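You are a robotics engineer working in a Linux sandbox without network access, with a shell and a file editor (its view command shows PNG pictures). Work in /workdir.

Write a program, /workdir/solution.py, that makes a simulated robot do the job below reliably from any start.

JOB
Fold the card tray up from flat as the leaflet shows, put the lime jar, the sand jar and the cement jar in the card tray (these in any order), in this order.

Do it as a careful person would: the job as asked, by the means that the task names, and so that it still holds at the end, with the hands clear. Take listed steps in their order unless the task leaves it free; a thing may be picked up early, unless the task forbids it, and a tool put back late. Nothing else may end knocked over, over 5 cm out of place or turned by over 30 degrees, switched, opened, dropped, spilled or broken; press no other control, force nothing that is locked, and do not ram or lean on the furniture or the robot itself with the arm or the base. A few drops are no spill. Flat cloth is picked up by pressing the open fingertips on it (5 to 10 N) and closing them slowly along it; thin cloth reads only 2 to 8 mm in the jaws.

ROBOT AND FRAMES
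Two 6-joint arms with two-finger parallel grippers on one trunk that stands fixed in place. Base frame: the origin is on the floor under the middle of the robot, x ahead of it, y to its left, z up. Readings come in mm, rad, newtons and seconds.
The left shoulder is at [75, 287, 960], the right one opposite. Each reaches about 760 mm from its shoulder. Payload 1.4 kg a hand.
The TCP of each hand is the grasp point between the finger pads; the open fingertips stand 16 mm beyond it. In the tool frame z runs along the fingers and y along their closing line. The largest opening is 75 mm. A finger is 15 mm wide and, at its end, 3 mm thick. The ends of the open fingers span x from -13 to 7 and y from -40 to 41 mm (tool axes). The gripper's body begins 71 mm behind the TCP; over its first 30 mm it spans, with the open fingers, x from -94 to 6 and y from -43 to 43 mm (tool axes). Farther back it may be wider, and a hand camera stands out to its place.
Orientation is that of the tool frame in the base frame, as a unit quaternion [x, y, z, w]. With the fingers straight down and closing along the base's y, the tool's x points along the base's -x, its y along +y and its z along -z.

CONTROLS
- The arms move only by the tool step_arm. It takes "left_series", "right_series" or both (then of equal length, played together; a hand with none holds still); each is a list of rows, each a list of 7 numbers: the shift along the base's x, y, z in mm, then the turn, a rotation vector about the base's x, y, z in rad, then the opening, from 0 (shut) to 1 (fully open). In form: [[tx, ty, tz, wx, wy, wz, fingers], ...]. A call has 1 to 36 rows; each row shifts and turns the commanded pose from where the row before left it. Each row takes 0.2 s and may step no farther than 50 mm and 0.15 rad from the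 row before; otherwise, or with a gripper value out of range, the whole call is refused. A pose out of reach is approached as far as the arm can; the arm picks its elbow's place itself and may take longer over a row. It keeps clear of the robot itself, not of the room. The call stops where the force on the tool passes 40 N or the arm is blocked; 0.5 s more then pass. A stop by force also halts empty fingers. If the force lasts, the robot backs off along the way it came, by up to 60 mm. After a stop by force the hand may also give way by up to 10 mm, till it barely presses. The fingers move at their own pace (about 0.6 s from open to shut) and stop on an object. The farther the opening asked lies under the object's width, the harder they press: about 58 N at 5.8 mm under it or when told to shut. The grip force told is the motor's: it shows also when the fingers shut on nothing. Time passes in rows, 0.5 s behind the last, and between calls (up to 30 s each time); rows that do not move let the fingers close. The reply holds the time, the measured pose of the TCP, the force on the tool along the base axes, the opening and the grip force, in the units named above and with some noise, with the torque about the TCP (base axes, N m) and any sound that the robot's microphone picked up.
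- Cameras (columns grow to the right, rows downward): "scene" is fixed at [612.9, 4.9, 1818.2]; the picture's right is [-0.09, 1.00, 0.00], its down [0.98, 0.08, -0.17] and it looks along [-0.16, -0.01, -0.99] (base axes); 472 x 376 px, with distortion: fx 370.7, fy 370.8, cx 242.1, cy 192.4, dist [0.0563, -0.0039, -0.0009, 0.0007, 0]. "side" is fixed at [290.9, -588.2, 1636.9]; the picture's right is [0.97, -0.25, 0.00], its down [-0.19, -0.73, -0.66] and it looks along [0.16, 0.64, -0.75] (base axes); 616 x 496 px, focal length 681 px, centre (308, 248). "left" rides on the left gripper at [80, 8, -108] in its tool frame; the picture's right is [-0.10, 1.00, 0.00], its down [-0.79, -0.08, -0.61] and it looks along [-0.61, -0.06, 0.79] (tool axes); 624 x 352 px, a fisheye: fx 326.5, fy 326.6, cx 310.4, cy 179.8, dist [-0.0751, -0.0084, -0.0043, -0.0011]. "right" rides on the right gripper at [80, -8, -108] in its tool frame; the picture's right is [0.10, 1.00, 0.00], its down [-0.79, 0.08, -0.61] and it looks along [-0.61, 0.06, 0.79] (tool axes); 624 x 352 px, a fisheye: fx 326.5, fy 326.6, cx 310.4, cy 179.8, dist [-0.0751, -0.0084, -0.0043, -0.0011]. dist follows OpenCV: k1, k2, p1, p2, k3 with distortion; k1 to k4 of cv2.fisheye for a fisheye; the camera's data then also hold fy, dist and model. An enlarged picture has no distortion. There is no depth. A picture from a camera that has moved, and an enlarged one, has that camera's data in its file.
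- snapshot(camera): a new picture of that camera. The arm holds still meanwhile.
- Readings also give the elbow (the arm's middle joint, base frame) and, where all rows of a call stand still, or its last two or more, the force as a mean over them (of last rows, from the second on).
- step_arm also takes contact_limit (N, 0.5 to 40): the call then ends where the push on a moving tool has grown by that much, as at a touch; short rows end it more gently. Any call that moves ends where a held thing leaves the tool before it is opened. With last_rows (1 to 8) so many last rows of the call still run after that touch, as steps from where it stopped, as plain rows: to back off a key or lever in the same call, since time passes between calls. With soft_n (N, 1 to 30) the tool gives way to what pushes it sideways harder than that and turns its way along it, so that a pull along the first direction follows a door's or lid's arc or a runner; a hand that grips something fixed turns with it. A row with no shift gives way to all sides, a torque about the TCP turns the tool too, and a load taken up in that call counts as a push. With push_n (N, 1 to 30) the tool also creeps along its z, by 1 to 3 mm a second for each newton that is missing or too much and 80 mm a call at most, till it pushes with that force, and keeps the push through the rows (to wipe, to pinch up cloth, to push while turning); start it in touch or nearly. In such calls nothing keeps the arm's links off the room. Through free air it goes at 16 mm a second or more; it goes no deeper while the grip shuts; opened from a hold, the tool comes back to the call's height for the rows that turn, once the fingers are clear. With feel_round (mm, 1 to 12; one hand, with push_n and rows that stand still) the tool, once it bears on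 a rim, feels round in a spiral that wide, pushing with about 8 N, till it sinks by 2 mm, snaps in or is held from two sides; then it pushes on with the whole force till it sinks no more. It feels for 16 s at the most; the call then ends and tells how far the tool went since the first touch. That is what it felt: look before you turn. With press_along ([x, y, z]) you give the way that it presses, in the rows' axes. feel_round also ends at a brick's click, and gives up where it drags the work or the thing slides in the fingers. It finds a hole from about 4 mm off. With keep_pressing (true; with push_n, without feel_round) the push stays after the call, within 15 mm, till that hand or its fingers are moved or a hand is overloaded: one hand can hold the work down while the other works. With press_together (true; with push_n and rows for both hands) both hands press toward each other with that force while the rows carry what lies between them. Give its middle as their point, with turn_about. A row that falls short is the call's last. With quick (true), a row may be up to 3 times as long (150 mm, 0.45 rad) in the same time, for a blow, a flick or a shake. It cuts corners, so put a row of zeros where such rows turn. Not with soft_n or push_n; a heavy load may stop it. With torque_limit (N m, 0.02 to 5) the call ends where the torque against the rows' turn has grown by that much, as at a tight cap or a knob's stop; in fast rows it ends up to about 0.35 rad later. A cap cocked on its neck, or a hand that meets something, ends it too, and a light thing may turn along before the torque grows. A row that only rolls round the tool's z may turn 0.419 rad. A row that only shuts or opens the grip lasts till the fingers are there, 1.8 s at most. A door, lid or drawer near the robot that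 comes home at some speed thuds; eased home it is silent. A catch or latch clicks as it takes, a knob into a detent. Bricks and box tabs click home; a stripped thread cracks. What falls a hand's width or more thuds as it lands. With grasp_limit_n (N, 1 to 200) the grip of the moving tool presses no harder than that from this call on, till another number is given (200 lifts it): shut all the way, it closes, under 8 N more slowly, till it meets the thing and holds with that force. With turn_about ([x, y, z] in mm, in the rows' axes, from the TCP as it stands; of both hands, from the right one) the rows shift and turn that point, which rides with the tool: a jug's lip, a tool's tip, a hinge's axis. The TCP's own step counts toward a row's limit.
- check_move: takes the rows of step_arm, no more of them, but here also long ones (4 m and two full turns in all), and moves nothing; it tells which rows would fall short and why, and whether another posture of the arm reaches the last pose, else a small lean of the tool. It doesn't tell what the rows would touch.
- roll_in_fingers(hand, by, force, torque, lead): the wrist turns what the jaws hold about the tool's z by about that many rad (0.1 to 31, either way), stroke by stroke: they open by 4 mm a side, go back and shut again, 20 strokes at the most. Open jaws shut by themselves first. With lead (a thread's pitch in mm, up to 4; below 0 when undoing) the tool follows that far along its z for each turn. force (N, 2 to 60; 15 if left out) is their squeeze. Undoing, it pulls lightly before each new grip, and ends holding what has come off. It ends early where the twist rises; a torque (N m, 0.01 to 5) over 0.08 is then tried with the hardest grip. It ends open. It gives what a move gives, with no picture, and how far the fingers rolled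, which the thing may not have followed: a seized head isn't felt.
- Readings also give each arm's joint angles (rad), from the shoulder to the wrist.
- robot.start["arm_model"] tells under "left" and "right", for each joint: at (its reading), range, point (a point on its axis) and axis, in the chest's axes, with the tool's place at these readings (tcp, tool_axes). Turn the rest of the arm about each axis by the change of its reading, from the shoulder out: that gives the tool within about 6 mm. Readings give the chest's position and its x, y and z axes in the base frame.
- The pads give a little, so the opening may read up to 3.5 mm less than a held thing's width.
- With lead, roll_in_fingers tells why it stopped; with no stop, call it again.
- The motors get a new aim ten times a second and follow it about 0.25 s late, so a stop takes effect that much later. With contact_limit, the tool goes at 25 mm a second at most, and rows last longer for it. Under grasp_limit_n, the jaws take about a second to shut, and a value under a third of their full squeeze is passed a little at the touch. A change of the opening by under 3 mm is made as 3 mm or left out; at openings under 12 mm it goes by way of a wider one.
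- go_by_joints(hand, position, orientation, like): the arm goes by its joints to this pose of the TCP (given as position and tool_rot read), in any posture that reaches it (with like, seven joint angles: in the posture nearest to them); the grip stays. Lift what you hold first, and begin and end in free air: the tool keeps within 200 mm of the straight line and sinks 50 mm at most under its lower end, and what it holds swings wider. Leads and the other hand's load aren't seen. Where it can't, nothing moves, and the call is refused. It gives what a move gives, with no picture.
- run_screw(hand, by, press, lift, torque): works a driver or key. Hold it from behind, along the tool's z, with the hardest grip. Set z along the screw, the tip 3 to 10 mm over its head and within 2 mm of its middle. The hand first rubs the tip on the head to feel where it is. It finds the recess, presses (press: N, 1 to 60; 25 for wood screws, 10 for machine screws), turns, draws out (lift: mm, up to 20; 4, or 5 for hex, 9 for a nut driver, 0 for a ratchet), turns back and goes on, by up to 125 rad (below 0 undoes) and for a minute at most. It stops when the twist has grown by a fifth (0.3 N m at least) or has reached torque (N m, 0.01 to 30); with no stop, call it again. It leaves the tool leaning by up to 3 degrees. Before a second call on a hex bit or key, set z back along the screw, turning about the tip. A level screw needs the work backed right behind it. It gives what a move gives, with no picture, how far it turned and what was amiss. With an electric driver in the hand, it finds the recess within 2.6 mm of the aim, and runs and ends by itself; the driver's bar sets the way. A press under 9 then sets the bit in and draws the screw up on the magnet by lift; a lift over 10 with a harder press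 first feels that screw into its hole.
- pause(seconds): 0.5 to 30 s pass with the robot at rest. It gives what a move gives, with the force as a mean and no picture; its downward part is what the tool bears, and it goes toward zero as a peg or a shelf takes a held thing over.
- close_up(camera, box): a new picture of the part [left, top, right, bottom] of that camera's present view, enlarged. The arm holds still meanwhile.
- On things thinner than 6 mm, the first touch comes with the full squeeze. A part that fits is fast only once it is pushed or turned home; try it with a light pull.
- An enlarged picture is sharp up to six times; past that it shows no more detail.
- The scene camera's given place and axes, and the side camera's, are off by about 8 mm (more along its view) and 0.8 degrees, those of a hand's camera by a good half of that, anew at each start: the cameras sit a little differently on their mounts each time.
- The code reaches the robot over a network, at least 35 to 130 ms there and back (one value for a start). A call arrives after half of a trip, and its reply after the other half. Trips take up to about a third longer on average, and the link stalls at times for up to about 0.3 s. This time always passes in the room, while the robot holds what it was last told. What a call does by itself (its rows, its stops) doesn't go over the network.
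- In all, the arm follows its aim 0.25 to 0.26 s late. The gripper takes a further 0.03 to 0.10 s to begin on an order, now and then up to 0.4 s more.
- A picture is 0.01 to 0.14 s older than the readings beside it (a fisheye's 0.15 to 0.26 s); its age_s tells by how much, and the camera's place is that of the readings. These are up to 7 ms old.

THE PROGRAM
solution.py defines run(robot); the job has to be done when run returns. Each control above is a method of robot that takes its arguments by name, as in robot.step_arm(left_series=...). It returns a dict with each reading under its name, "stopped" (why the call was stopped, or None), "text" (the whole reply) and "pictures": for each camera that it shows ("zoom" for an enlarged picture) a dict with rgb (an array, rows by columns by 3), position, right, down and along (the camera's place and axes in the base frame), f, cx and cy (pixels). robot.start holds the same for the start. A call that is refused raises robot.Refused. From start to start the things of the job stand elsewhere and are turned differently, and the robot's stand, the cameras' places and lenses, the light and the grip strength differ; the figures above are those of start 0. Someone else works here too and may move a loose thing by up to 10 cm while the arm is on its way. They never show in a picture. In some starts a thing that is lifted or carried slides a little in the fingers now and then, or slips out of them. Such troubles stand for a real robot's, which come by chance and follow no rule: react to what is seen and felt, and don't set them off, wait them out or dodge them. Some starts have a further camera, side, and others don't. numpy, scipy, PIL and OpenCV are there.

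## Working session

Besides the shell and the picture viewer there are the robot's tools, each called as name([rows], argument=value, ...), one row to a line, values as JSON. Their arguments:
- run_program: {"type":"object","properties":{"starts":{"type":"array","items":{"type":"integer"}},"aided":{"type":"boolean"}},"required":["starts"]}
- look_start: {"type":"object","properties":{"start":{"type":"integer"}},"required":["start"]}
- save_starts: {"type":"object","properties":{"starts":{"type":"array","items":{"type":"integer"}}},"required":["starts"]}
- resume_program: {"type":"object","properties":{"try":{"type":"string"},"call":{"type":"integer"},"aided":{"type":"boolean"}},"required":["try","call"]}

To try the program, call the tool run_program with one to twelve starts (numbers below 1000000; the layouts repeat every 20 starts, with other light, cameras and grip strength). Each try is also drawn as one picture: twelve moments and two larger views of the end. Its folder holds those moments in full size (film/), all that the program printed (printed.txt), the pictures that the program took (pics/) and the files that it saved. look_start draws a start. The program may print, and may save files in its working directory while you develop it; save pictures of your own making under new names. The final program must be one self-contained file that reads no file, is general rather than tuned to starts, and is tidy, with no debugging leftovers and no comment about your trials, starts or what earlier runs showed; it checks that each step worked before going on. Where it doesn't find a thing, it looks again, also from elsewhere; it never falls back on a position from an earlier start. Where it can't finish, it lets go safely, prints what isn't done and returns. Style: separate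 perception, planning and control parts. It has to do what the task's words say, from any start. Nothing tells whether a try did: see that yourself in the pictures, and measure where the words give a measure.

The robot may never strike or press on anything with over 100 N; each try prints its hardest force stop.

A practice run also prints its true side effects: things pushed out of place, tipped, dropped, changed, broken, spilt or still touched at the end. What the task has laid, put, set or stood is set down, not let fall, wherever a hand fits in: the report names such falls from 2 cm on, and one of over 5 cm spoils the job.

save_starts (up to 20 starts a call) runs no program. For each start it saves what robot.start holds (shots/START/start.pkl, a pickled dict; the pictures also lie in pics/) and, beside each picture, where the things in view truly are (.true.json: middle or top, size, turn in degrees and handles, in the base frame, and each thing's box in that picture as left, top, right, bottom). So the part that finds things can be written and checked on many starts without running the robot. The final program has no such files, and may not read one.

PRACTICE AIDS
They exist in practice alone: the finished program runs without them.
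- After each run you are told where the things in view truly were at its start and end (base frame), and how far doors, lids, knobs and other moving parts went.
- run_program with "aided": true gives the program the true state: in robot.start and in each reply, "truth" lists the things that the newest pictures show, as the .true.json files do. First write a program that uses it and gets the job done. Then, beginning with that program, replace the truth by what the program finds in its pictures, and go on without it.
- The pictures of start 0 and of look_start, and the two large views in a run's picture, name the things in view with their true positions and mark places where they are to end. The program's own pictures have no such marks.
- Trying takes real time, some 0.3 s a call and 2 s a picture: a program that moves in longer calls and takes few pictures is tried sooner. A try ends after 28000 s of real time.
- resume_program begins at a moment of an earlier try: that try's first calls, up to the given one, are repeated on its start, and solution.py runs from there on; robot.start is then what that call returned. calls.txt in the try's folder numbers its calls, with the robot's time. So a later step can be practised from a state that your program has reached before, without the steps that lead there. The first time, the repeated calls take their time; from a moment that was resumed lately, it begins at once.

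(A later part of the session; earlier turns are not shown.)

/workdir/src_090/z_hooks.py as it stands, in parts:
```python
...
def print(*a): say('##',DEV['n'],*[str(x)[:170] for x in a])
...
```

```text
truly, at the start (base frame, mm): card tray middle [281.0, 178.0, 741.0], turned -90.0 degrees; lime jar middle [556.0, -170.0, 777.0], turned 99.0 degrees; card tray inside top [285.0, 178.0, 743.0], turned -90.0 degrees; sand jar middle [475.0, -184.0, 777.0], turned 99.0 degrees; cement jar middle [394.0, -197.0, 777.0], turned 99.0 degrees; card tray back wall middle [376.0, 177.0, 741.0], turned to 0.0 degrees (shut 90.0, open 0.0); card tray front wall middle [185.0, 179.0, 741.0], turned to 0.0 degrees (shut 90.0, open 0.0); card tray right outer wall middle [280.0, 41.0, 741.0], turned to 0.0 degrees (shut 90.0, open 0.0); card tray right back ear middle [374.0, 43.0, 741.0], turned to 0.0 degrees (shut 90.0, open 0.0); card tray right wall top middle [279.0, 8.0, 741.0], turned to 0.0 degrees (shut 90.0, open 0.0); card tray right front ear middle [185.0, 44.0, 741.0], turned to 0.0 degrees (shut 90.0, open 0.0); card tray left outer wall middle [282.0, 316.0, 741.0], turned to 0.0 degrees (shut 90.0, open 0.0); card tray right inner wall middle [279.0, -24.0, 741.0], turned to 0.0 degrees (shut 90.0, open 0.0); card tray left back ear middle [376.0, 312.0, 741.0], turned to 0.0 degrees (shut 90.0, open 0.0); card tray left front ear middle [187.0, 313.0, 741.0], turned to 0.0 degrees (shut 90.0, open 0.0); card tray left wall top middle [282.0, 348.0, 741.0], turned to 0.0 degrees (shut 90.0, open 0.0)
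truly, at the end (base frame, mm): card tray middle [388.0, 58.0, 741.0], turned -90.0 degrees; lime jar middle [379.0, 11.0, 776.0], turned 145.0 degrees; card tray inside top [392.0, 58.0, 743.0], turned -90.0 degrees; sand jar middle [399.0, 58.0, 776.0], turned 145.0 degrees; cement jar middle [380.0, 107.0, 776.0], turned 145.0 degrees; card tray left wall top middle [388.0, 163.0, 800.0], turned to 80.6 degrees (shut 90.0, open 0.0); card tray left front ear middle [351.0, 163.0, 769.0], turned to 89.6 degrees (shut 90.0, open 0.0); card tray left outer wall middle [388.0, 167.0, 771.0], turned to 89.6 degrees (shut 90.0, open 0.0); card tray left inner wall middle [388.0, 159.0, 772.0], turned to 98.6 degrees (shut 90.0, open 0.0); jar tray middle [475.0, -184.0, 745.0], turned 99.0 degrees; card tray left back ear middle [425.0, 163.0, 770.0], turned to 89.6 degrees (shut 90.0, open 0.0); card tray right wall top middle [388.0, -47.0, 800.0], turned to 81.5 degrees (shut 90.0, open 0.0); card tray right front ear middle [351.0, -47.0, 769.0], turned to 89.6 degrees (shut 90.0, open 0.0)
truly, parts that move: card tray back wall turns from 90 (shut) to 0 (open) degrees: 0 at the start, 0 to 152.9 on the way, 89.3 at the end; card tray front wall turns from 90 (shut) to 0 (open) degrees: 0 at the start, 0 to 126.1 on the way, 90.4 at the end; card tray right outer wall turns from 90 (shut) to 0 (open) degrees: 0 at the start, 0 to 91.2 on the way, 89.6 at the end; card tray right back ear turns from 90 (shut) to 0 (open) degrees: 0 at the start, -43.9 to 144.3 on the way, 89.6 at the end; card tray right wall top turns from 90 (shut) to 0 (open) degrees: 0 at the start, 0 to 91.1 on the way, 81.5 at the end; card tray right front ear turns from 90 (shut) to 0 (open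) degrees: 0 at the start, 0 to 144.7 on the way, 89.6 at the end; card tray left outer wall turns from 90 (shut) to 0 (open) degrees: 0 at the start, -0.1 to 90.4 on the way, 89.6 at the end; card tray right inner wall turns from 90 (shut) to 0 (open) degrees: 0 at the start, 0 to 111.7 on the way, 97.7 at the end

start 225: the program ran to its end; ended at 819 s after 515 calls; force stops 6, the hardest at 40 N; side effects: none; picture: runs/090_start225/film.png
truly, at the start (base frame, mm): card tray middle [365.0, 230.0, 741.0], turned -90.0 degrees; lime jar middle [537.0, -98.0, 777.0], turned 82.0 degrees; card tray inside top [369.0, 230.0, 743.0], turned -90.0 degrees; sand jar middle [456.0, -86.0, 777.0], turned 82.0 degrees; cement jar middle [375.0, -74.0, 777.0], turned 82.0 degrees; card tray front wall middle [269.0, 230.0, 741.0], turned to 0.0 degrees (shut 90.0, open 0.0); card tray left front ear middle [271.0, 365.0, 741.0], turned to 0.0 degrees (shut 90.0, open 0.0); card tray left outer wall middle [365.0, 368.0, 741.0], turned to 0.0 degrees (shut 90.0, open 0.0); card tray back wall middle [461.0, 230.0, 741.0], turned to 0.0 degrees (shut 90.0, open 0.0); card tray right front ear middle [271.0, 95.0, 741.0], turned to 0.0 degrees (shut 90.0, open 0.0); card tray right outer wall middle [365.0, 92.0, 741.0], turned to 0.0 degrees (shut 90.0, open 0.0); card tray left wall top middle [365.0, 400.0, 741.0], turned to 0.0 degrees (shut 90.0, open 0.0); card tray left back ear middle [459.0, 365.0, 741.0], turned to 0.0 degrees (shut 90.0, open 0.0); card tray right wall top middle [365.0, 60.0, 741.0], turned to 0.0 degrees (shut 90.0, open 0.0); card tray left inner wall middle [365.0, 432.0, 741.0], turned to 0.0 degrees (shut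 90.0, open 0.0); card tray right back ear middle [459.0, 95.0, 741.0], turned to 0.0 degrees (shut 90.0, open 0.0)
truly, at the end (base frame, mm): card tray middle [390.0, 124.0, 741.0], turned -90.0 degrees; lime jar middle [385.0, 79.0, 776.0], turned 127.0 degrees; card tray inside top [394.0, 124.0, 743.0], turned -90.0 degrees; sand jar middle [409.0, 124.0, 776.0], turned 127.0 degrees; cement jar middle [386.0, 174.0, 776.0], turned 127.0 degrees; card tray left wall top middle [390.0, 229.0, 800.0], turned to 81.9 degrees (shut 90.0, open 0.0); card tray left front ear middle [354.0, 229.0, 769.0], turned to 89.6 degrees (shut 90.0, open 0.0); card tray left outer wall middle [390.0, 232.0, 771.0], turned to 89.6 degrees (shut 90.0, open 0.0); card tray left inner wall middle [390.0, 225.0, 772.0], turned to 97.3 degrees (shut 90.0, open 0.0); card tray left back ear middle [427.0, 229.0, 770.0], turned to 89.6 degrees (shut 90.0, open 0.0); card tray front wall middle [324.0, 124.0, 771.0], turned to 90.2 degrees (shut 90.0, open 0.0)
truly, parts that move: card tray front wall turns from 90 (shut) to 0 (open) degrees: 0 at the start, 0 to 134.1 on the way, 90.2 at the end; card tray left front ear turns from 90 (shut) to 0 (open) degrees: 0 at the start, 0 to 141.7 on the way, 89.6 at the end; card tray left outer wall turns from 90 (shut) to 0 (open) degrees: 0 at the start, 0 to 90.4 on the way, 89.6 at the end; card tray back wall turns from 90 (shut) to 0 (open) degrees: 0 at the start, 0 to 151.3 on the way, 89.3 at the end; card tray right front ear turns from 90 (shut) to 0 (open) degrees: 0 at the start, -0.1 to 145.9 on the way, 89.6 at the end; card tray right outer wall turns from 90 (shut) to 0 (open) degrees: 0 at the start, 0 to 91.2 on the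 way, 89.5 at the end; card tray left wall top turns from 90 (shut) to 0 (open) degrees: 0 at the start, 0 to 82.7 on the way, 81.9 at the end; card tray left back ear turns from 90 (shut) to 0 (open) degrees: 0 at the start, -38 to 147.6 on the way, 89.6 at the end

start 245: the program ran to its end; ended at 781 s after 460 calls; force stops 2, the hardest at 40 N; side effects: none; picture: runs/090_start245/film.png
truly, at the start (base frame, mm): card tray middle [365.0, 230.0, 741.0], turned -90.0 degrees; lime jar middle [537.0, -98.0, 777.0], turned 82.0 degrees; card tray inside top [369.0, 230.0, 743.0], turned -90.0 degrees; sand jar middle [456.0, -86.0, 777.0], turned 82.0 degrees; cement jar middle [375.0, -74.0, 777.0], turned 82.0 degrees; card tray front wall middle [269.0, 230.0, 741.0], turned to 0.0 degrees (shut 90.0, open 0.0); card tray right outer wall middle [365.0, 92.0, 741.0], turned to 0.0 degrees (shut 90.0, open 0.0); card tray back wall middle [461.0, 230.0, 741.0], turned to 0.0 degrees (shut 90.0, open 0.0); card tray right front ear middle [271.0, 95.0, 741.0], turned to 0.0 degrees (shut 90.0, open 0.0); card tray left outer wall middle [365.0, 368.0, 741.0], turned to 0.0 degrees (shut 90.0, open 0.0); card tray left front ear middle [271.0, 365.0, 741.0], turned to 0.0 degrees (shut 90.0, open 0.0); card tray right wall top middle [365.0, 60.0, 741.0], turned to 0.0 degrees (shut 90.0, open 0.0); card tray right back ear middle [459.0, 95.0, 741.0], turned to 0.0 degrees (shut 90.0, open 0.0); card tray left wall top middle [365.0, 400.0, 741.0], turned to 0.0 degrees (shut 90.0, open 0.0); card tray right inner wall middle [365.0, 28.0, 741.0], turned to 0.0 degrees (shut 90.0, open 0.0); card tray left back ear middle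 [459.0, 365.0, 741.0], turned to 0.0 degrees (shut 90.0, open 0.0)
truly, at the end (base frame, mm): card tray middle [392.0, 123.0, 741.0], turned -90.0 degrees; lime jar middle [385.0, 72.0, 776.0], turned 128.0 degrees; card tray inside top [396.0, 123.0, 743.0], turned -90.0 degrees; sand jar middle [407.0, 125.0, 776.0], turned 127.0 degrees; cement jar middle [386.0, 172.0, 776.0], turned 127.0 degrees; card tray left wall top middle [391.0, 228.0, 800.0], turned to 82.9 degrees (shut 90.0, open 0.0); card tray left front ear middle [355.0, 228.0, 769.0], turned to 89.6 degrees (shut 90.0, open 0.0); card tray left outer wall middle [391.0, 232.0, 771.0], turned to 89.6 degrees (shut 90.0, open 0.0); card tray left inner wall middle [391.0, 224.0, 772.0], turned to 96.3 degrees (shut 90.0, open 0.0); card tray left back ear middle [428.0, 228.0, 770.0], turned to 89.6 degrees (shut 90.0, open 0.0); card tray front wall middle [326.0, 123.0, 771.0], turned to 90.3 degrees (shut 90.0, open 0.0)
truly, parts that move: card tray front wall turns from 90 (shut) to 0 (open) degrees: 0 at the start, 0 to 134.7 on the way, 90.3 at the end; card tray right outer wall turns from 90 (shut) to 0 (open) degrees: 0 at the start, 0 to 91.1 on the way, 89.6 at the end; card tray back wall turns from 90 (shut) to 0 (open) degrees: 0 at the start, 0 to 151.5 on the way, 89.4 at the end; card tray right front ear turns from 90 (shut) to 0 (open) degrees: 0 at the start, -0.6 to 145.7 on the way, 89.6 at the end; card tray left outer wall turns from 90 (shut) to 0 (open) degrees: 0 at the start, 0 to 90.5 on the way, 89.6 at the end; card tray left front ear turns from 90 (shut) to 0 (open) degrees: 0 at the start, -0.6 to 142 on the way, 89.6 at the end; card tray right wall top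 turns from 90 (shut) to 0 (open) degrees: 0 at the start, 0 to 91.6 on the way, 80.6 at the end; card tray right back ear turns from 90 (shut) to 0 (open) degrees: 0 at the start, -38.5 to 142.9 on the way, 89.6 at the end
```

```bash
cd /workdir; bash dev/o.sh 090 | sed 's/STOP[0-9]* glide;//g' | grep -v "^P .*\] *$" | cut -c1-420
```

```text
-- 090_start210
[0 the blank] [6 left arm] [50 right arm] [91 the table] spots [400,129] [350,130] [390,60]  [98 back wall] [163 front wall] STOP205 force;  [229 right end]    286 heard: click, click; [292 left end]   350 heard: click, click; [356 the tray] 
P 428 [45,15,0,108] to [-6,-50,3] DONE 454 756.9
-- 090_start211
[0 the blank] [7 left arm] [51 right arm] [95 the table] spots [408,133] [408,130] [408,60]  [102 back wall] L107 [5.6, -2.6, -0.3] ;  [179 front wall] STOP186 force; 
## 186 raising a wall: stopped in row 6 (left hand): the force on the tool passed its limit at 40 N (the readi
  [254 right end]  304 heard: click, click;  [311 left end]    368 heard: click, click; [374 the tray] 
P 386 [45,38,0,11] to [-6,50,3] L398 [0.2, -6.9, 0.3] ; 
P 414 [45,38,0,11] to [16,0,3] L426 [-0.1, -7.0, 0.2] ; 
P 442 [0,38,0,54] to [-6,-50,3] L454 [-0.6, -7.9, 0.2] ; DONE 469 806.0
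-- 090_start212
[0 the blank] [6 left arm] [50 right arm] [92 the table] spots [400,179] [358,185] [390,60]  [99 back wall]  [166 front wall] [232 right end]    284 heard: click, click; [290 left end] 
## 338 make up the left end: the end flap did not come up
 L348 [-0.2, 1.8, 0.2] lt=5/36; L360 [-1.0, -3.8, -0.5] li=15/0 lt=17/36; 
## 372 make up the left end: the end flap did not come up
 L381 [-0.2, 0.6, -0.3] lt=5/36; L393 [-2.7, -4.1, -0.3] li=16/0 lt=17/36; 
## 404 make up the left end: the end flap did not come up
 L413 [-0.4, 1.0, 0.2] lt=5/36; L424 [-1.4, -4.1, -0.3] li=15/0 lt=17/36; 
## 435 make up the left end: the end flap did not come up
 FAILED make up the left end
-- 090_start213
[0 the blank] [7 left arm] [51 right arm] [97 the table] spots [400,230] [361,190] [390,60]  [105 back wall] STOP123 force; 
## 123 raising a wall: stopped in row 3 (left hand): the force on the tool passed its limit at 40 N (the readi
  [182 front wall] STOP275 force; [298 right end]   350 heard: click, click; [356 left end] 
## 404 make up the left end: the end flap did not come up
 L414 [1.3, -1.5, 0.1] lt=12/34; L426 [-1.7, -2.5, 0.0] lt=16/34; 
## 437 make up the left end: the end flap did not come up
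 L448 [0.1, 0.4, -0.7] lo=-7/8 lt=-9/34; L460 [-2.5, -3.7, 0.4] lt=-8/34; 
## 471 make up the left end: the end flap did not come up
 L480 [-0.2, 0.1, 0.3] lo=-7/8 lt=-9/34; L491 [-1.2, -3.3, 0.3] lt=-9/34; 
## 503 make up the left end: the end flap did not come up
 FAILED make up the left end
-- 090_start214
[0 the blank] [7 left arm] [51 right arm] [94 the table] spots [400,84] [350,130] [390,60]  [101 back wall]  [171 front wall] STOP214 force;  [238 right end]   291 heard: click, click; [297 left end] L344 [-0.0, -3.9, -0.6] li=15/0;  349 heard: click, click;  [357 the tray] 
P 368 [45,28,0,15] to [-6,50,3] L380 [-0.8, -5.6, -0.3] ; 
P 396 [45,15,0,11] to [16,0,3] L409 [-0.9, -6.2, -0.3] ; 
P 426 [45,15,0,108] to [-6,-50,3] L439 [-0.5, -6.3, -0.3] ; DONE 454 771.9
-- 090_start215
[0 the blank] [6 left arm] [46 right arm] [85 the table] spots [400,89] [350,130] [390,60]  [92 back wall]  [158 front wall] STOP166 force; 
## 166 raising a wall: stopped in row 4 (left hand): the force on the tool passed its limit at 40 N (the readi
 [233 right end]   285 heard: click, click;  [293 left end]  348 heard: click, click;  [355 the tray] 
P 424 [45,28,0,78] to [-6,-50,3] DONE 451 766.9
-- 090_start216
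[0 the blank] [6 left arm] [49 right arm] [91 the table] spots [400,126] [353,130] [390,60]  [98 back wall]  STOP144 force; 
## 144 raising a wall: stopped in row 2 (left hand): the force on the tool passed its limit at 40 N (the readi
 [165 front wall] STOP209 force;  [232 right end]   286 heard: click, click; [292 left end]    353 heard: click, click; [360 the tray] 
P 433 [45,28,0,78] to [-6,-50,3] DONE 460 767.6
-- 090_start217
[0 the blank] 
## 26 find the blank: the blank is not seen
## 54 find the blank: the blank is not seen
## 81 find the blank: the blank is not seen
## 110 find the blank: the blank is not seen
CRASH Traceback (most recent call last): 
  File "solution.py", line 1865, in run 
    DEV['gauge']=None; DEV['gauge']=job.tray.frame@true_tray().frame.inverse(); say('gauge',np.round(job.tray.frame.pos-DEV['T']['card tray']['centre'],1)) 
                                    ^^^^^^^^^^^^^^ 
AttributeError: 'NoneType' object has no attribute 'frame' 

-- 090_start218
[0 the blank] [7 left arm] [47 right arm] [91 the table] spots [400,122] [350,135] [390,60]  [98 back wall]  [164 front wall] STOP182 force; 
## 182 raising a wall: stopped in row 4 (left hand): the force on the tool passed its limit at 40 N (the readi
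  [238 right end]   289 heard: click, click;  [297 left end]  352 heard: click, click;  [360 the tray] 
P 402 [45,15,0,69] to [16,0,3] L415 [-0.4, -6.8, 0.2] ; 
P 433 [45,15,0,71] to [-6,-50,3] L448 [-0.4, -6.7, -0.1] ; DONE 462 749.7
-- 090_start219
[0 the blank] [6 left arm] [50 right arm] [94 the table] spots [399,179] [350,149] [390,60]  [101 back wall]  [167 front wall] [232 right end]    287 heard: click, click; [294 left end]   350 heard: click, click;  [357 the tray] 
P 368 [45,15,0,14] to [-6,50,3] J 374 cement [400,-194,775] [ 5.3  2.  -1.7]; 
P 428 [45,15,0,80] to [-6,-50,3] DONE 454 741.5
-- 090_start225
[0 the blank] [6 left arm] [51 right arm] [94 the table] spots [400,230] [350,257] [390,125]  [101 back wall] STOP148 force; 
## 148 raising a wall: stopped in row 3 (left hand): the force on the tool passed its limit at 40 N (the readi
 [169 front wall] STOP177 force; 
## 177 raising a wall: stopped in row 3 (left hand): the force on the tool passed its limit at 40 N (the readi
 STOP187 force; 
## 187 raising a wall: stopped in row 4 (left hand): the force on the tool passed its limit at 40 N (the readi
 STOP197 force; 
## 197 raising a wall: stopped in row 3 (left hand): the force on the tool passed its limit at 40 N (the readi
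 STOP218 force; 
## 218 raising a wall: stopped in row 5 (left hand): the force on the tool passed its limit at 40 N (the readi
 STOP241 force; 
## 241 raising a wall: stopped in row 6 (left hand): the force on the tool passed its limit at 40 N (the readi
  [288 right end]    343 heard: click, click;  [352 left end] L401 [-1.1, -4.4, -0.5] li=15/0;  406 heard: click, click;  [413 the tray] 
P 486 [45,28,0,68] to [-6,-50,3] L500 [-3.3, -6.1, -0.0] ; DONE 515 818.8
-- 090_start245
[0 the blank] [6 left arm] [46 right arm] [89 the table] spots [400,229] [350,256] [390,124]  [94 back wall] STOP141 force; 
## 141 raising a wall: stopped in row 2 (left hand): the force on the tool passed its limit at 40 N (the readi
 [164 front wall] STOP171 force; 
## 171 raising a wall: stopped in row 4 (left hand): the force on the tool passed its limit at 40 N (the readi
  [239 right end]   292 heard: click, click;  [299 left end] L349 [-0.3, -4.8, 0.0] li=15/0;   356 heard: click, click; [362 the tray] 
P 432 [45,28,0,66] to [-6,-50,3] DONE 460 781.0
```

```bash
cd /workdir && for s in 212 213 216; do echo "--- $s"; grep "^cal" runs/090_start$s/out.txt; awk '/== .* make up the left end/{f=1} f' runs/090_start$s/out.txt | grep -A12 -m1 "raise_flap" | sed 's/ r[a-z]*=[-0-9?]*//g; s/| tray//' | cut -c1-140; done; ls runs/090_start217/pics | head -24 | grep png | tr '\n' ' '; python3 -c "
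import cv2,glob,numpy as np
f=sorted(glob.glob('runs/090_start217/pics/*_scene.png'))[1]; z=sorted(glob.glob('runs/090_start217/pics/*_zoom.png'))[0]; l=sorted(glob.glob('runs/090_start217/pics/*_left.png'))[1]
ims=[cv2.imread(x) for x in (f,z,l)]; print([i.shape for i in ims])
cv2.imwrite('dev/v.png',np.hstack([cv2.resize(i,(int(i.shape[1]*400/i.shape[0]),400)) for i in ims]))"; cat runs/090_start217/pics/000_scene.json
```

```text
--- 212
cal 12 [0.4 0.5 0.4 0.5 0.2 0.4 0.5 0.7 0.7 0.7 0.3 0.4] tips 2 zero [-1.2  0.  -0.3  0.2 -3.3 -0. ] mount [ 1.9 -1.5  2.8 -0.  -0.5 -0.1] sh [ -0.4 -10.   -0.5   0.2  -1.    0.3]
cal 12 [0.5 0.5 0.3 0.6 0.8 0.6 0.5 0.5 0.5 0.4 0.4 0.5] tips 2 zero [ 0.6  1.  -1.8 -0.1 -0.3 -3. ] mount [ 4.  -1.7  0.3 -0.4  0.1  0.5] sh [ 5.9 -5.7  0.3 -0.3 -1.1  0.1]
 . 328 raise_flap r [-65,-78,41] d[1,-2,-2] F[-2,-3,3] w2.1/60  [1,-1,0,1] F=90 B=89? lfe=77 lbe=81
 . 329 raise_flap l [-24,241,27] d[1,-3,-1] F[1,1,-3] w75.0/0  [1,-1,0,1] F=90 B=89? lfe=77 lbe=81
 . 331 raise_flap l [-28,218,15] d[-3,3,1] F[-1,-1,0] w75.0/0  [1,-1,0,1] F=90 B=89? lfe=77 lbe=81
 . 332 raise_flap r [-63,-76,9] d[3,0,0] F[1,1,-16] w2.1/60  [1,-1,0,0] F=90 B=89? lfe=77 lbe=81 lo=9 lt=5 li=5
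 . 333 raise_flap l [-22,171,80] d[-7,4,-2] F[1,-2,2] w75.0/0  [2,-1,-1,0] F=89 B=89? lfe=80 lbe=81 lo=20 lt=51 li=12
 . 334 raise_flap l [-17,74,76] d[-9,-4,-4] F[0,0,-1] w50.0/0  [2,-1,-1,0] F=90 B=89 lfe=77 lbe=81 lo=5 lt=36 li=12?
 . 335 raise_flap l [-9,191,152] d[-1,1,2] F[1,2,3] w75.0/0  [2,-1,0,0] F=90 B=89 lfe=77 lbe=81 lo=5? lt=36
L 338 [390,55,0] F=90 B=90 lfe=82 lbe=82 lo=7 lt=24 li=7 | err [-1.8 -3.4 -0.5] F=90 B=89 lfe=77 lbe=81 lo=5? lt=36
## 338 make up the left end: the end flap did not come up
L 348 [395,59,1] F=90 B=90 lfe=82 lbe=83 lo=8 lt=5 li=4 | err [-0.2  1.8  0.2] F=90? B=89? lfe=77 lbe=81 lo=5 lt=36
L 351 [396,60,1] F=91 B=89 lfe=82 lbe=83 lo=13 lt=9 li=8 | err [-0.1  2.7  0.3] F=90 B=89 lfe=77 lbe=81 lo=5? lt=36?
 . 352 take_wall r [-69,-79,71] d[-3,1,-4] F[-2,-1,-1] w61.9/0  [0,-3,0,0] F=90 B=89 lfe=77 lbe=81 lo=5 lt=36?
 . 354 take_wall r [-67,-80,29] d[-1,0,2] F[-1,0,-2] w61.9/0  [0,-3,0,0] F=90 B=89 lfe=77 lbe=81 lo=5 lt=36?
--- 213
cal 12 [0.4 0.8 0.5 0.3 0.8 0.4 0.5 0.4 0.5 0.4 0.5 0.6] tips 2 zero [ 0.1 -0.3 -0.2 -3.5  1.1 -3.4] mount [ 5.8 -0.9 -9.7 -0.5 -0.2  0.1] sh [-9.   0.  -1.3  0.1 -0.9 -0. ]
cal 12 [0.6 0.4 0.5 0.8 0.5 0.9 0.6 0.5 0.4 0.4 0.5 0.5] tips 2 zero [ 0.2  1.9 -1.2  2.5  0.9 -1.4] mount [ 5.9  4.2 -2.1 -0.3  0.3  0.5] sh [16.7 -0.3  0.1 -0.2 -1.3  0.1]
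 . 394 raise_flap r [-66,-78,44] d[-1,1,1] F[0,0,2] w2.1/58  [0,-4,0,3] F=90 B=89? lfe=81 lbe=79
 . 395 raise_flap l [-26,242,28] d[-1,-2,0] F[0,1,-2] w74.9/0  [0,-4,0,3] F=90 B=89? lfe=81 lbe=79
 . 397 raise_flap l [-25,222,12] d[0,7,-2] F[0,-1,2] w74.9/0  [0,-7,0,4] F=90 B=89? lfe=81 lbe=79
 . 398 raise_flap r [-66,-79,11] d[0,0,2] F[-1,0,-17] w2.1/58  [0,-6,0,0] F=90 B=89? lfe=81 lbe=79 lo=4 lt=4 li=4
 . 399 raise_flap l [-20,171,79] d[-5,4,-3] F[4,-3,2] w75.0/1  [1,-6,-1,0] F=90 B=89? lfe=83 lbe=80 lo=23 lt=40 li=14
 . 400 raise_flap l [-13,76,75] d[-5,-2,-5] F[0,-1,0] w50.0/0  [1,-7,-1,0] F=90 B=88 lfe=81 lbe=79 lo=7 lt=34 li=14?
 . 401 raise_flap l [-6,192,151] d[2,2,1] F[0,0,1] w75.0/0  [1,-7,-1,0] F=90 B=88 lfe=81 lbe=79 lo=7? lt=34
L 404 [389,56,-1] F=89 B=89 lfe=82 lbe=82 lo=9 lt=22 li=5 | err [-1.4 -3.1  0. ] F=90 B=88 lfe=81 lbe=79 lo=7? lt=34
## 404 make up the left end: the end flap did not come up
L 414 [393,58,-1] F=89 B=89 lfe=82 lbe=83 lo=12 lt=12 li=11 | err [ 1.3 -1.5  0.1] F=90? B=88? lfe=81 lbe=79 lo=7 lt=34
L 418 [391,61,-1] F=90 B=89 lfe=82 lbe=83 lo=12 lt=12 li=11 | err [-0.8  2.1  0.1] F=90 B=88 lfe=81 lbe=79 lo=7? lt=34?
 . 419 take_wall r [-66,-82,74] d[1,-2,-1] F[-1,0,-2] w62.1/0  [1,-2,0,0] F=90 B=88 lfe=81 lbe=79 lo=7 lt=34?
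 . 421 take_wall r [-69,-80,27] d[-2,0,0] F[3,4,-1] w62.1/0  [1,-2,0,0] F=90 B=88 lfe=81 lbe=79 lo=7 lt=34?
--- 216
cal 12 [0.5 0.5 0.4 0.3 0.7 0.5 0.4 0.4 0.5 0.6 0.6 0.3] tips 2 zero [-0.4  0.2 -0.4  2.7  1.2  1.4] mount [-9.  -3.7  8.5 -0.5 -0.2 -0.3] sh [10.  -7.4 -2.4 -0.2 -1.2  0.1]
cal 12 [0.4 0.4 0.5 0.4 0.5 0.3 0.6 0.6 0.5 0.3 0.5 0.5] tips 2 zero [ 0.6  0.2 -0.6 -2.2  0.7 -1.1] mount [-1.6  0.1  5.9 -0.2  0.1 -0.3] sh [-6.6 -8.   0.6 -0.1 -0.9  0.1]
 . 331 raise_flap r [-70,-77,42] d[-1,-1,-1] F[2,1,0] w2.2/52  [-3,1,0,0] F=90 B=89? lfe=80 lbe=82
 . 332 raise_flap l [-24,244,27] d[1,0,-1] F[0,1,-3] w74.9/0  [-3,1,0,0] F=90 B=89? lfe=80 lbe=82
 . 334 raise_flap l [-27,218,13] d[-2,3,-1] F[-1,-1,1] w74.9/0  [-3,-2,0,1] F=90 B=89? lfe=80 lbe=82
 . 335 raise_flap r [-67,-76,9] d[3,0,0] F[-1,-1,-15] w2.2/52  [-3,1,0,0] F=90 B=89? lfe=80 lbe=82 lo=10 lt=5 li=4
 . 336 raise_flap l [-19,165,82] d[-4,-2,0] F[-1,-2,2] w74.9/0  [-1,0,0,0] F=90 B=89? lfe=87 lbe=86 lo=49 lt=9 li=8
 . 337 raise_flap l [-9,82,78] d[-1,4,-2] F[-1,-3,-4] w49.9/0  [-1,0,0,0] F=90 B=89? lfe=90 lbe=90 lo=90 lt=53 li=12
 . 338 raise_flap l [-8,189,150] d[0,-1,0] F[1,1,1] w74.9/0  [-1,0,0,0] F=90 B=88 lfe=87 lbe=90? lo=48 lt=25
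L 342 [388,61,0] F=90 B=88 lfe=83 lbe=83 lo=46 lt=16 li=13 | err [ 1.8 -4.2 -0.5] F=90 B=88 lfe=87 lbe=90? lo=47 lt=25
= 342 close_end 1
 . 343 close_end r [-66,-73,10] d[4,0,1] F[0,-1,-15] w2.2/52  [-2,4,1,0] F=90 B=88 lfe=87 lbe=90? lo=47 lt=25
 . 344 roll_flap l [-3,187,94] d[1,0,2] F[0,0,-2] w55.9/0  [-2,4,1,0] F=90 B=88? lfe=87 lbe=86 lo=47 lt=25
  ! STOP 347 stopped in row 1 (left hand): the held thing left the tool; the commanded pose is now the measured one
 . 348 roll_flap r [-67,-72,9] d[2,1,0] F[0,1,-16] w2.2/52  [-2,3,1,0] F=90 B=88? lfe=90 lbe=90 lo=90 lt=78 li=101
000_left.png 000_right.png 000_scene.png 000_side.png 007_scene.png 008_zoom.png 011_left.png 015_zoom.png 018_left.png 022_zoom.png 026_left.png 030_zoom.png [(376, 472, 3), (376, 472, 3), (352, 624, 3)]
{"position": [308.9, 196.8, 1825.7], "right": [-0.6534, -0.757, 0.0], "down": [-0.74, 0.6387, -0.2107], "along": [0.1595, -0.1377, -0.9776], "f": 399.9, "cx": 242.1, "cy": 192.4, "fy": 400.0, "dist": [0.0563, -0.0039, -0.0009, 0.0007, 0], "model": "radial", "age_s": 0.065}
```

View /workdir/dev/v.png

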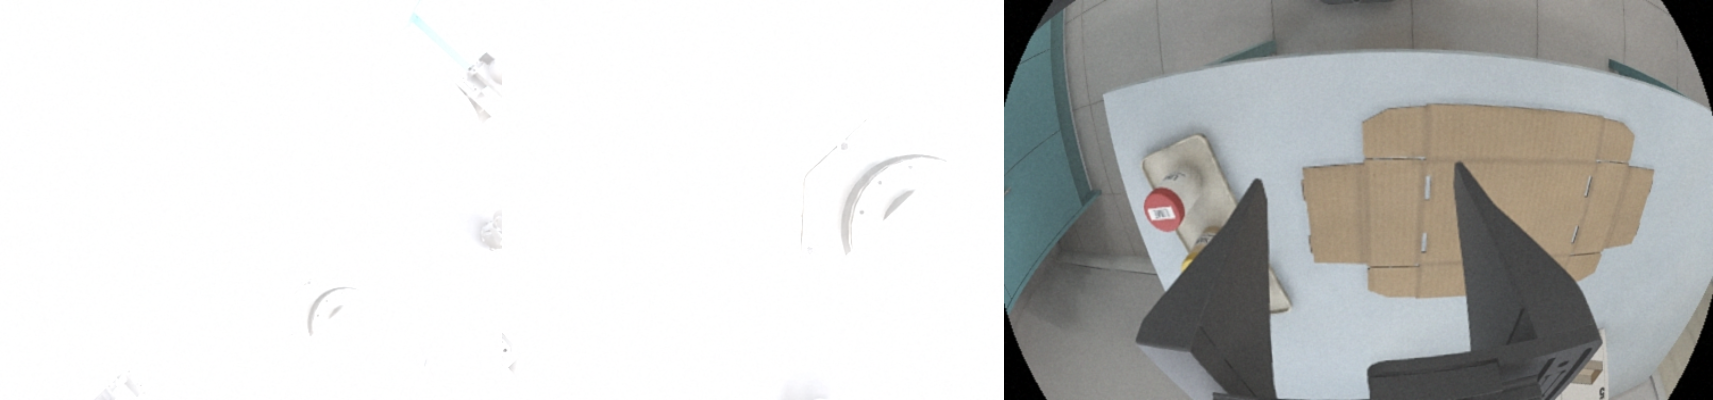

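```bash
cd /workdir && python3 - <<'EOF'
import cv2,glob,numpy as np
for f in sorted(glob.glob('runs/090_start217/pics/*.png')):
    a=cv2.imread(f)
    if 'left' not in f or '000' in f: print(f[-14:],int(a.mean()),round((a.min(-1)>245).mean(),2),end='; ')
print()
import collections
seen={}
for d in sorted(glob.glob('runs/*start*'))+sorted(glob.glob('shots/*')):
    s=d.split('start')[-1].split('/')[-1]
    if s in seen: continue
    r=[]
    for c in('scene','side','left','right'):
        a=cv2.imread(f'{d}/pics/000_{c}.png')
        r.append('-' if a is None else f'{int(np.median(a))}/{(a.max(-1)>250).mean():.2f}')
    seen[s]=r
print(len(seen))
for s,r in seen.items():
    if any(x!='-' and (float(x.split('/')[1])>0.08 or not 70<int(x.split('/')[0])<200) for x in r): print(s,r)
ims=[cv2.imread(f'runs/090_start217/pics/000_{c}.png') for c in('scene','side')]+[cv2.imread(sorted(glob.glob('runs/090_start217/film/*'))[0])]
cv2.imwrite('dev/v.png',np.hstack([cv2.resize(i,(int(i.shape[1]*300/i.shape[0]),300)) for i in ims]))
EOF
```

```text
s/000_left.png 129 0.0; /000_right.png 112 0.0; /000_scene.png 254 0.99; s/000_side.png 135 0.0; /007_scene.png 254 0.99; s/008_zoom.png 254 0.99; s/015_zoom.png 254 0.99; s/022_zoom.png 254 0.99; s/030_zoom.png 254 0.99; /039_scene.png 254 0.99; s/040_zoom.png 254 0.98; s/048_zoom.png 254 0.99; s/055_zoom.png 254 0.99; s/064_zoom.png 254 0.99; /072_scene.png 254 0.99; s/073_zoom.png 254 0.98; s/080_zoom.png 254 0.99; s/087_zoom.png 254 0.99; s/095_zoom.png 254 0.99; /104_scene.png 254 0.99; s/105_zoom.png 254 0.98; s/112_zoom.png 254 0.99; s/120_zoom.png 254 0.99; s/129_zoom.png 254 0.99; 
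60
217 ['255/0.99', '138/0.00', '134/0.00', '115/0.00']
```

View /workdir/dev/v.png

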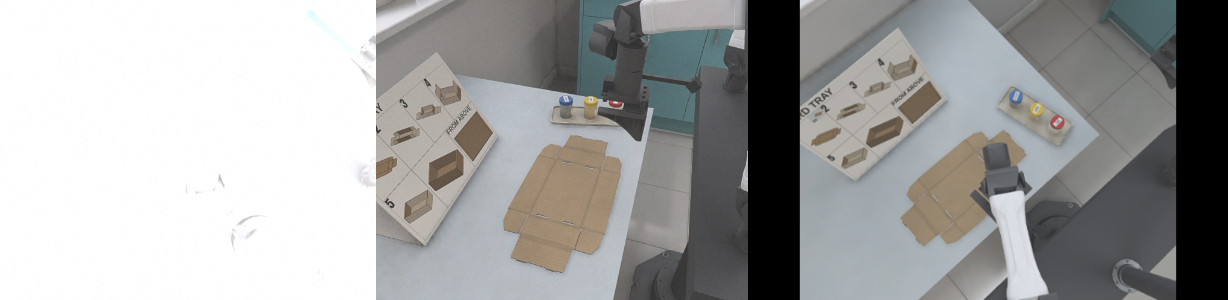

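save_starts(starts=[1000,1001,1002,1003,1004,1005,1006,1007,1008,1009,1010,1011,1012,1013,1014,1015,1016,1017,1018,1019])

```text
shots/1000: start.pkl, pics/000_scene.true.json, pics/000_right.true.json, pics/000_left.true.json, pics/000_side.true.json
shots/1001: start.pkl, pics/000_scene.true.json, pics/000_right.true.json, pics/000_left.true.json, pics/000_side.true.json
shots/1002: start.pkl, pics/000_scene.true.json, pics/000_right.true.json, pics/000_left.true.json, pics/000_side.true.json
shots/1003: start.pkl, pics/000_scene.true.json, pics/000_right.true.json, pics/000_left.true.json, pics/000_side.true.json
shots/1004: start.pkl, pics/000_scene.true.json, pics/000_right.true.json, pics/000_left.true.json, pics/000_side.true.json
shots/1005: start.pkl, pics/000_scene.true.json, pics/000_right.true.json, pics/000_left.true.json, pics/000_side.true.json
shots/1006: start.pkl, pics/000_scene.true.json, pics/000_right.true.json, pics/000_left.true.json, pics/000_side.true.json
shots/1007: start.pkl, pics/000_scene.true.json, pics/000_right.true.json, pics/000_left.true.json, pics/000_side.true.json
shots/1008: start.pkl, pics/000_scene.true.json, pics/000_right.true.json, pics/000_left.true.json, pics/000_side.true.json
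shots/1009: start.pkl, pics/000_scene.true.json, pics/000_right.true.json, pics/000_left.true.json, pics/000_side.true.json
shots/1010: start.pkl, pics/000_scene.true.json, pics/000_right.true.json, pics/000_left.true.json, pics/000_side.true.json
shots/1011: start.pkl, pics/000_scene.true.json, pics/000_right.true.json, pics/000_left.true.json, pics/000_side.true.json
shots/1012: start.pkl, pics/000_scene.true.json, pics/000_right.true.json, pics/000_left.true.json, pics/000_side.true.json
shots/1013: start.pkl, pics/000_scene.true.json, pics/000_right.true.json, pics/000_left.true.json, pics/000_side.true.json
shots/1014: start.pkl, pics/000_scene.true.json, pics/000_right.true.json, pics/000_left.true.json, pics/000_side.true.json
shots/1015: start.pkl, pics/000_scene.true.json, pics/000_right.true.json, pics/000_left.true.json, pics/000_side.true.json
shots/1016: start.pkl, pics/000_scene.true.json, pics/000_right.true.json, pics/000_left.true.json, pics/000_side.true.json
shots/1017: start.pkl, pics/000_scene.true.json, pics/000_right.true.json, pics/000_left.true.json, pics/000_side.true.json
shots/1018: start.pkl, pics/000_scene.true.json, pics/000_right.true.json, pics/000_left.true.json, pics/000_side.true.json
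shots/1019: start.pkl, pics/000_scene.true.json, pics/000_right.true.json, pics/000_left.true.json, pics/000_side.true.json
```

save_starts(starts=[1020,1021,1022,1023,1024,1025,1026,1027,1028,1029,1030,1031,1032,1033,1034,1035,1036,1037,1038,1039])

```text
shots/1020: start.pkl, pics/000_scene.true.json, pics/000_right.true.json, pics/000_left.true.json, pics/000_side.true.json
shots/1021: start.pkl, pics/000_scene.true.json, pics/000_right.true.json, pics/000_left.true.json, pics/000_side.true.json
shots/1022: start.pkl, pics/000_scene.true.json, pics/000_right.true.json, pics/000_left.true.json, pics/000_side.true.json
shots/1023: start.pkl, pics/000_scene.true.json, pics/000_right.true.json, pics/000_left.true.json, pics/000_side.true.json
shots/1024: start.pkl, pics/000_scene.true.json, pics/000_right.true.json, pics/000_left.true.json, pics/000_side.true.json
shots/1025: start.pkl, pics/000_scene.true.json, pics/000_right.true.json, pics/000_left.true.json, pics/000_side.true.json
shots/1026: start.pkl, pics/000_scene.true.json, pics/000_right.true.json, pics/000_left.true.json, pics/000_side.true.json
shots/1027: start.pkl, pics/000_scene.true.json, pics/000_right.true.json, pics/000_left.true.json, pics/000_side.true.json
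shots/1028: start.pkl, pics/000_scene.true.json, pics/000_right.true.json, pics/000_left.true.json, pics/000_side.true.json
shots/1029: start.pkl, pics/000_scene.true.json, pics/000_right.true.json, pics/000_left.true.json, pics/000_side.true.json
shots/1030: start.pkl, pics/000_scene.true.json, pics/000_right.true.json, pics/000_left.true.json, pics/000_side.true.json
shots/1031: start.pkl, pics/000_scene.true.json, pics/000_right.true.json, pics/000_left.true.json, pics/000_side.true.json
shots/1032: start.pkl, pics/000_scene.true.json, pics/000_right.true.json, pics/000_left.true.json, pics/000_side.true.json
shots/1033: start.pkl, pics/000_scene.true.json, pics/000_right.true.json, pics/000_left.true.json, pics/000_side.true.json
shots/1034: start.pkl, pics/000_scene.true.json, pics/000_right.true.json, pics/000_left.true.json, pics/000_side.true.json
shots/1035: start.pkl, pics/000_scene.true.json, pics/000_right.true.json, pics/000_left.true.json, pics/000_side.true.json
shots/1036: start.pkl, pics/000_scene.true.json, pics/000_right.true.json, pics/000_left.true.json, pics/000_side.true.json
shots/1037: start.pkl, pics/000_scene.true.json, pics/000_right.true.json, pics/000_left.true.json, pics/000_side.true.json
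shots/1038: start.pkl, pics/000_scene.true.json, pics/000_right.true.json, pics/000_left.true.json, pics/000_side.true.json
shots/1039: start.pkl, pics/000_scene.true.json, pics/000_right.true.json, pics/000_left.true.json, pics/000_side.true.json
```

save_starts(starts=[1040,1041,1042,1043,1044,1045,1046,1047,1048,1049,1050,1051,1052,1053,1054,1055,1056,1057,1058,1059])

```text
shots/1040: start.pkl, pics/000_scene.true.json, pics/000_right.true.json, pics/000_left.true.json, pics/000_side.true.json
shots/1041: start.pkl, pics/000_scene.true.json, pics/000_right.true.json, pics/000_left.true.json, pics/000_side.true.json
shots/1042: start.pkl, pics/000_scene.true.json, pics/000_right.true.json, pics/000_left.true.json, pics/000_side.true.json
shots/1043: start.pkl, pics/000_scene.true.json, pics/000_right.true.json, pics/000_left.true.json, pics/000_side.true.json
shots/1044: start.pkl, pics/000_scene.true.json, pics/000_right.true.json, pics/000_left.true.json, pics/000_side.true.json
shots/1045: start.pkl, pics/000_scene.true.json, pics/000_right.true.json, pics/000_left.true.json, pics/000_side.true.json
shots/1046: start.pkl, pics/000_scene.true.json, pics/000_right.true.json, pics/000_left.true.json, pics/000_side.true.json
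shots/1047: start.pkl, pics/000_scene.true.json, pics/000_right.true.json, pics/000_left.true.json, pics/000_side.true.json
shots/1048: start.pkl, pics/000_scene.true.json, pics/000_right.true.json, pics/000_left.true.json, pics/000_side.true.json
shots/1049: start.pkl, pics/000_scene.true.json, pics/000_right.true.json, pics/000_left.true.json, pics/000_side.true.json
shots/1050: start.pkl, pics/000_scene.true.json, pics/000_right.true.json, pics/000_left.true.json, pics/000_side.true.json
shots/1051: start.pkl, pics/000_scene.true.json, pics/000_right.true.json, pics/000_left.true.json, pics/000_side.true.json
shots/1052: start.pkl, pics/000_scene.true.json, pics/000_right.true.json, pics/000_left.true.json, pics/000_side.true.json
shots/1053: start.pkl, pics/000_scene.true.json, pics/000_right.true.json, pics/000_left.true.json, pics/000_side.true.json
shots/1054: start.pkl, pics/000_scene.true.json, pics/000_right.true.json, pics/000_left.true.json, pics/000_side.true.json
shots/1055: start.pkl, pics/000_scene.true.json, pics/000_right.true.json, pics/000_left.true.json, pics/000_side.true.json
shots/1056: start.pkl, pics/000_scene.true.json, pics/000_right.true.json, pics/000_left.true.json, pics/000_side.true.json
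shots/1057: start.pkl, pics/000_scene.true.json, pics/000_right.true.json, pics/000_left.true.json, pics/000_side.true.json
shots/1058: start.pkl, pics/000_scene.true.json, pics/000_right.true.json, pics/000_left.true.json, pics/000_side.true.json
shots/1059: start.pkl, pics/000_scene.true.json, pics/000_right.true.json, pics/000_left.true.json, pics/000_side.true.json
```

save_starts(starts=[1060,1061,1062,1063,1064,1065,1066,1067,1068,1069,1070,1071,1072,1073,1074,1075,1076,1077,1078,1079])

```text
shots/1060: start.pkl, pics/000_scene.true.json, pics/000_right.true.json, pics/000_left.true.json, pics/000_side.true.json
shots/1061: start.pkl, pics/000_scene.true.json, pics/000_right.true.json, pics/000_left.true.json, pics/000_side.true.json
shots/1062: start.pkl, pics/000_scene.true.json, pics/000_right.true.json, pics/000_left.true.json, pics/000_side.true.json
shots/1063: start.pkl, pics/000_scene.true.json, pics/000_right.true.json, pics/000_left.true.json, pics/000_side.true.json
shots/1064: start.pkl, pics/000_scene.true.json, pics/000_right.true.json, pics/000_left.true.json, pics/000_side.true.json
shots/1065: start.pkl, pics/000_scene.true.json, pics/000_right.true.json, pics/000_left.true.json, pics/000_side.true.json
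shots/1066: start.pkl, pics/000_scene.true.json, pics/000_right.true.json, pics/000_left.true.json, pics/000_side.true.json
shots/1067: start.pkl, pics/000_scene.true.json, pics/000_right.true.json, pics/000_left.true.json, pics/000_side.true.json
shots/1068: start.pkl, pics/000_scene.true.json, pics/000_right.true.json, pics/000_left.true.json, pics/000_side.true.json
shots/1069: start.pkl, pics/000_scene.true.json, pics/000_right.true.json, pics/000_left.true.json, pics/000_side.true.json
shots/1070: start.pkl, pics/000_scene.true.json, pics/000_right.true.json, pics/000_left.true.json, pics/000_side.true.json
shots/1071: start.pkl, pics/000_scene.true.json, pics/000_right.true.json, pics/000_left.true.json, pics/000_side.true.json
shots/1072: start.pkl, pics/000_scene.true.json, pics/000_right.true.json, pics/000_left.true.json, pics/000_side.true.json
shots/1073: start.pkl, pics/000_scene.true.json, pics/000_right.true.json, pics/000_left.true.json, pics/000_side.true.json
shots/1074: start.pkl, pics/000_scene.true.json, pics/000_right.true.json, pics/000_left.true.json, pics/000_side.true.json
shots/1075: start.pkl, pics/000_scene.true.json, pics/000_right.true.json, pics/000_left.true.json, pics/000_side.true.json
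shots/1076: start.pkl, pics/000_scene.true.json, pics/000_right.true.json, pics/000_left.true.json, pics/000_side.true.json
shots/1077: start.pkl, pics/000_scene.true.json, pics/000_right.true.json, pics/000_left.true.json, pics/000_side.true.json
shots/1078: start.pkl, pics/000_scene.true.json, pics/000_right.true.json, pics/000_left.true.json, pics/000_side.true.json
shots/1079: start.pkl, pics/000_scene.true.json, pics/000_right.true.json, pics/000_left.true.json, pics/000_side.true.json
```

save_starts(starts=[1080,1081,1082,1083,1084,1085,1086,1087,1088,1089,1090,1091,1092,1093,1094,1095,1096,1097,1098,1099])

```text
shots/1080: start.pkl, pics/000_scene.true.json, pics/000_right.true.json, pics/000_left.true.json, pics/000_side.true.json
shots/1081: start.pkl, pics/000_scene.true.json, pics/000_right.true.json, pics/000_left.true.json, pics/000_side.true.json
shots/1082: start.pkl, pics/000_scene.true.json, pics/000_right.true.json, pics/000_left.true.json, pics/000_side.true.json
shots/1083: start.pkl, pics/000_scene.true.json, pics/000_right.true.json, pics/000_left.true.json, pics/000_side.true.json
shots/1084: start.pkl, pics/000_scene.true.json, pics/000_right.true.json, pics/000_left.true.json, pics/000_side.true.json
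shots/1085: start.pkl, pics/000_scene.true.json, pics/000_right.true.json, pics/000_left.true.json, pics/000_side.true.json
shots/1086: start.pkl, pics/000_scene.true.json, pics/000_right.true.json, pics/000_left.true.json, pics/000_side.true.json
shots/1087: start.pkl, pics/000_scene.true.json, pics/000_right.true.json, pics/000_left.true.json, pics/000_side.true.json
shots/1088: start.pkl, pics/000_scene.true.json, pics/000_right.true.json, pics/000_left.true.json, pics/000_side.true.json
shots/1089: start.pkl, pics/000_scene.true.json, pics/000_right.true.json, pics/000_left.true.json, pics/000_side.true.json
shots/1090: start.pkl, pics/000_scene.true.json, pics/000_right.true.json, pics/000_left.true.json, pics/000_side.true.json
shots/1091: start.pkl, pics/000_scene.true.json, pics/000_right.true.json, pics/000_left.true.json, pics/000_side.true.json
shots/1092: start.pkl, pics/000_scene.true.json, pics/000_right.true.json, pics/000_left.true.json, pics/000_side.true.json
shots/1093: start.pkl, pics/000_scene.true.json, pics/000_right.true.json, pics/000_left.true.json, pics/000_side.true.json
shots/1094: start.pkl, pics/000_scene.true.json, pics/000_right.true.json, pics/000_left.true.json, pics/000_side.true.json
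shots/1095: start.pkl, pics/000_scene.true.json, pics/000_right.true.json, pics/000_left.true.json, pics/000_side.true.json
shots/1096: start.pkl, pics/000_scene.true.json, pics/000_right.true.json, pics/000_left.true.json, pics/000_side.true.json
shots/1097: start.pkl, pics/000_scene.true.json, pics/000_right.true.json, pics/000_left.true.json, pics/000_side.true.json
shots/1098: start.pkl, pics/000_scene.true.json, pics/000_right.true.json, pics/000_left.true.json, pics/000_side.true.json
shots/1099: start.pkl, pics/000_scene.true.json, pics/000_right.true.json, pics/000_left.true.json, pics/000_side.true.json
```

```bash
cd /workdir && cat > dev/expo.py <<'EOF'
import cv2,glob,numpy as np,json
seen={}
for d in sorted(glob.glob('runs/*start*'))+sorted(glob.glob('shots/*')):
    s=d.split('start')[-1].split('/')[-1]
    if s in seen: continue
    r=[]
    for c in('scene','side','left','right'):
        a=cv2.imread(f'{d}/pics/000_{c}.png')
        r.append((np.nan,np.nan) if a is None else (np.median(a),(a.max(-1)>250).mean()))
    seen[s]=r
A=np.array(list(seen.values())); print(len(seen),'no side',np.isnan(A[:,1,0]).sum())
print(np.nanpercentile(A[...,0],(0,2,10,50,90,98,100),axis=0).T)
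for s,r in seen.items():
    if any(f>0.05 or m<75 or m>185 for m,f in r): print(s,np.round(r,2).tolist())
EOF
python3 dev/expo.py
```

```text
160 no side 0
[[103.   121.36 130.8  144.5  162.   185.38 255.  ]
 [ 94.   113.   124.   140.   158.   167.64 180.  ]
 [ 98.   112.72 122.   137.   158.1  165.82 179.  ]
 [ 90.    96.   104.   116.   133.1  141.64 153.  ]]
109 [[178.0, 0.07], [145.0, 0.01], [161.0, 0.0], [126.0, 0.0]]
200 [[187.0, 0.03], [147.0, 0.01], [154.0, 0.0], [102.0, 0.0]]
217 [[255.0, 0.99], [138.0, 0.0], [134.0, 0.0], [115.0, 0.0]]
1002 [[194.0, 0.2], [127.0, 0.0], [138.0, 0.0], [114.0, 0.0]]
1086 [[192.0, 0.06], [157.0, 0.01], [161.0, 0.0], [115.0, 0.0]]
1097 [[149.0, 0.0], [180.0, 0.06], [179.0, 0.0], [114.0, 0.0]]
```

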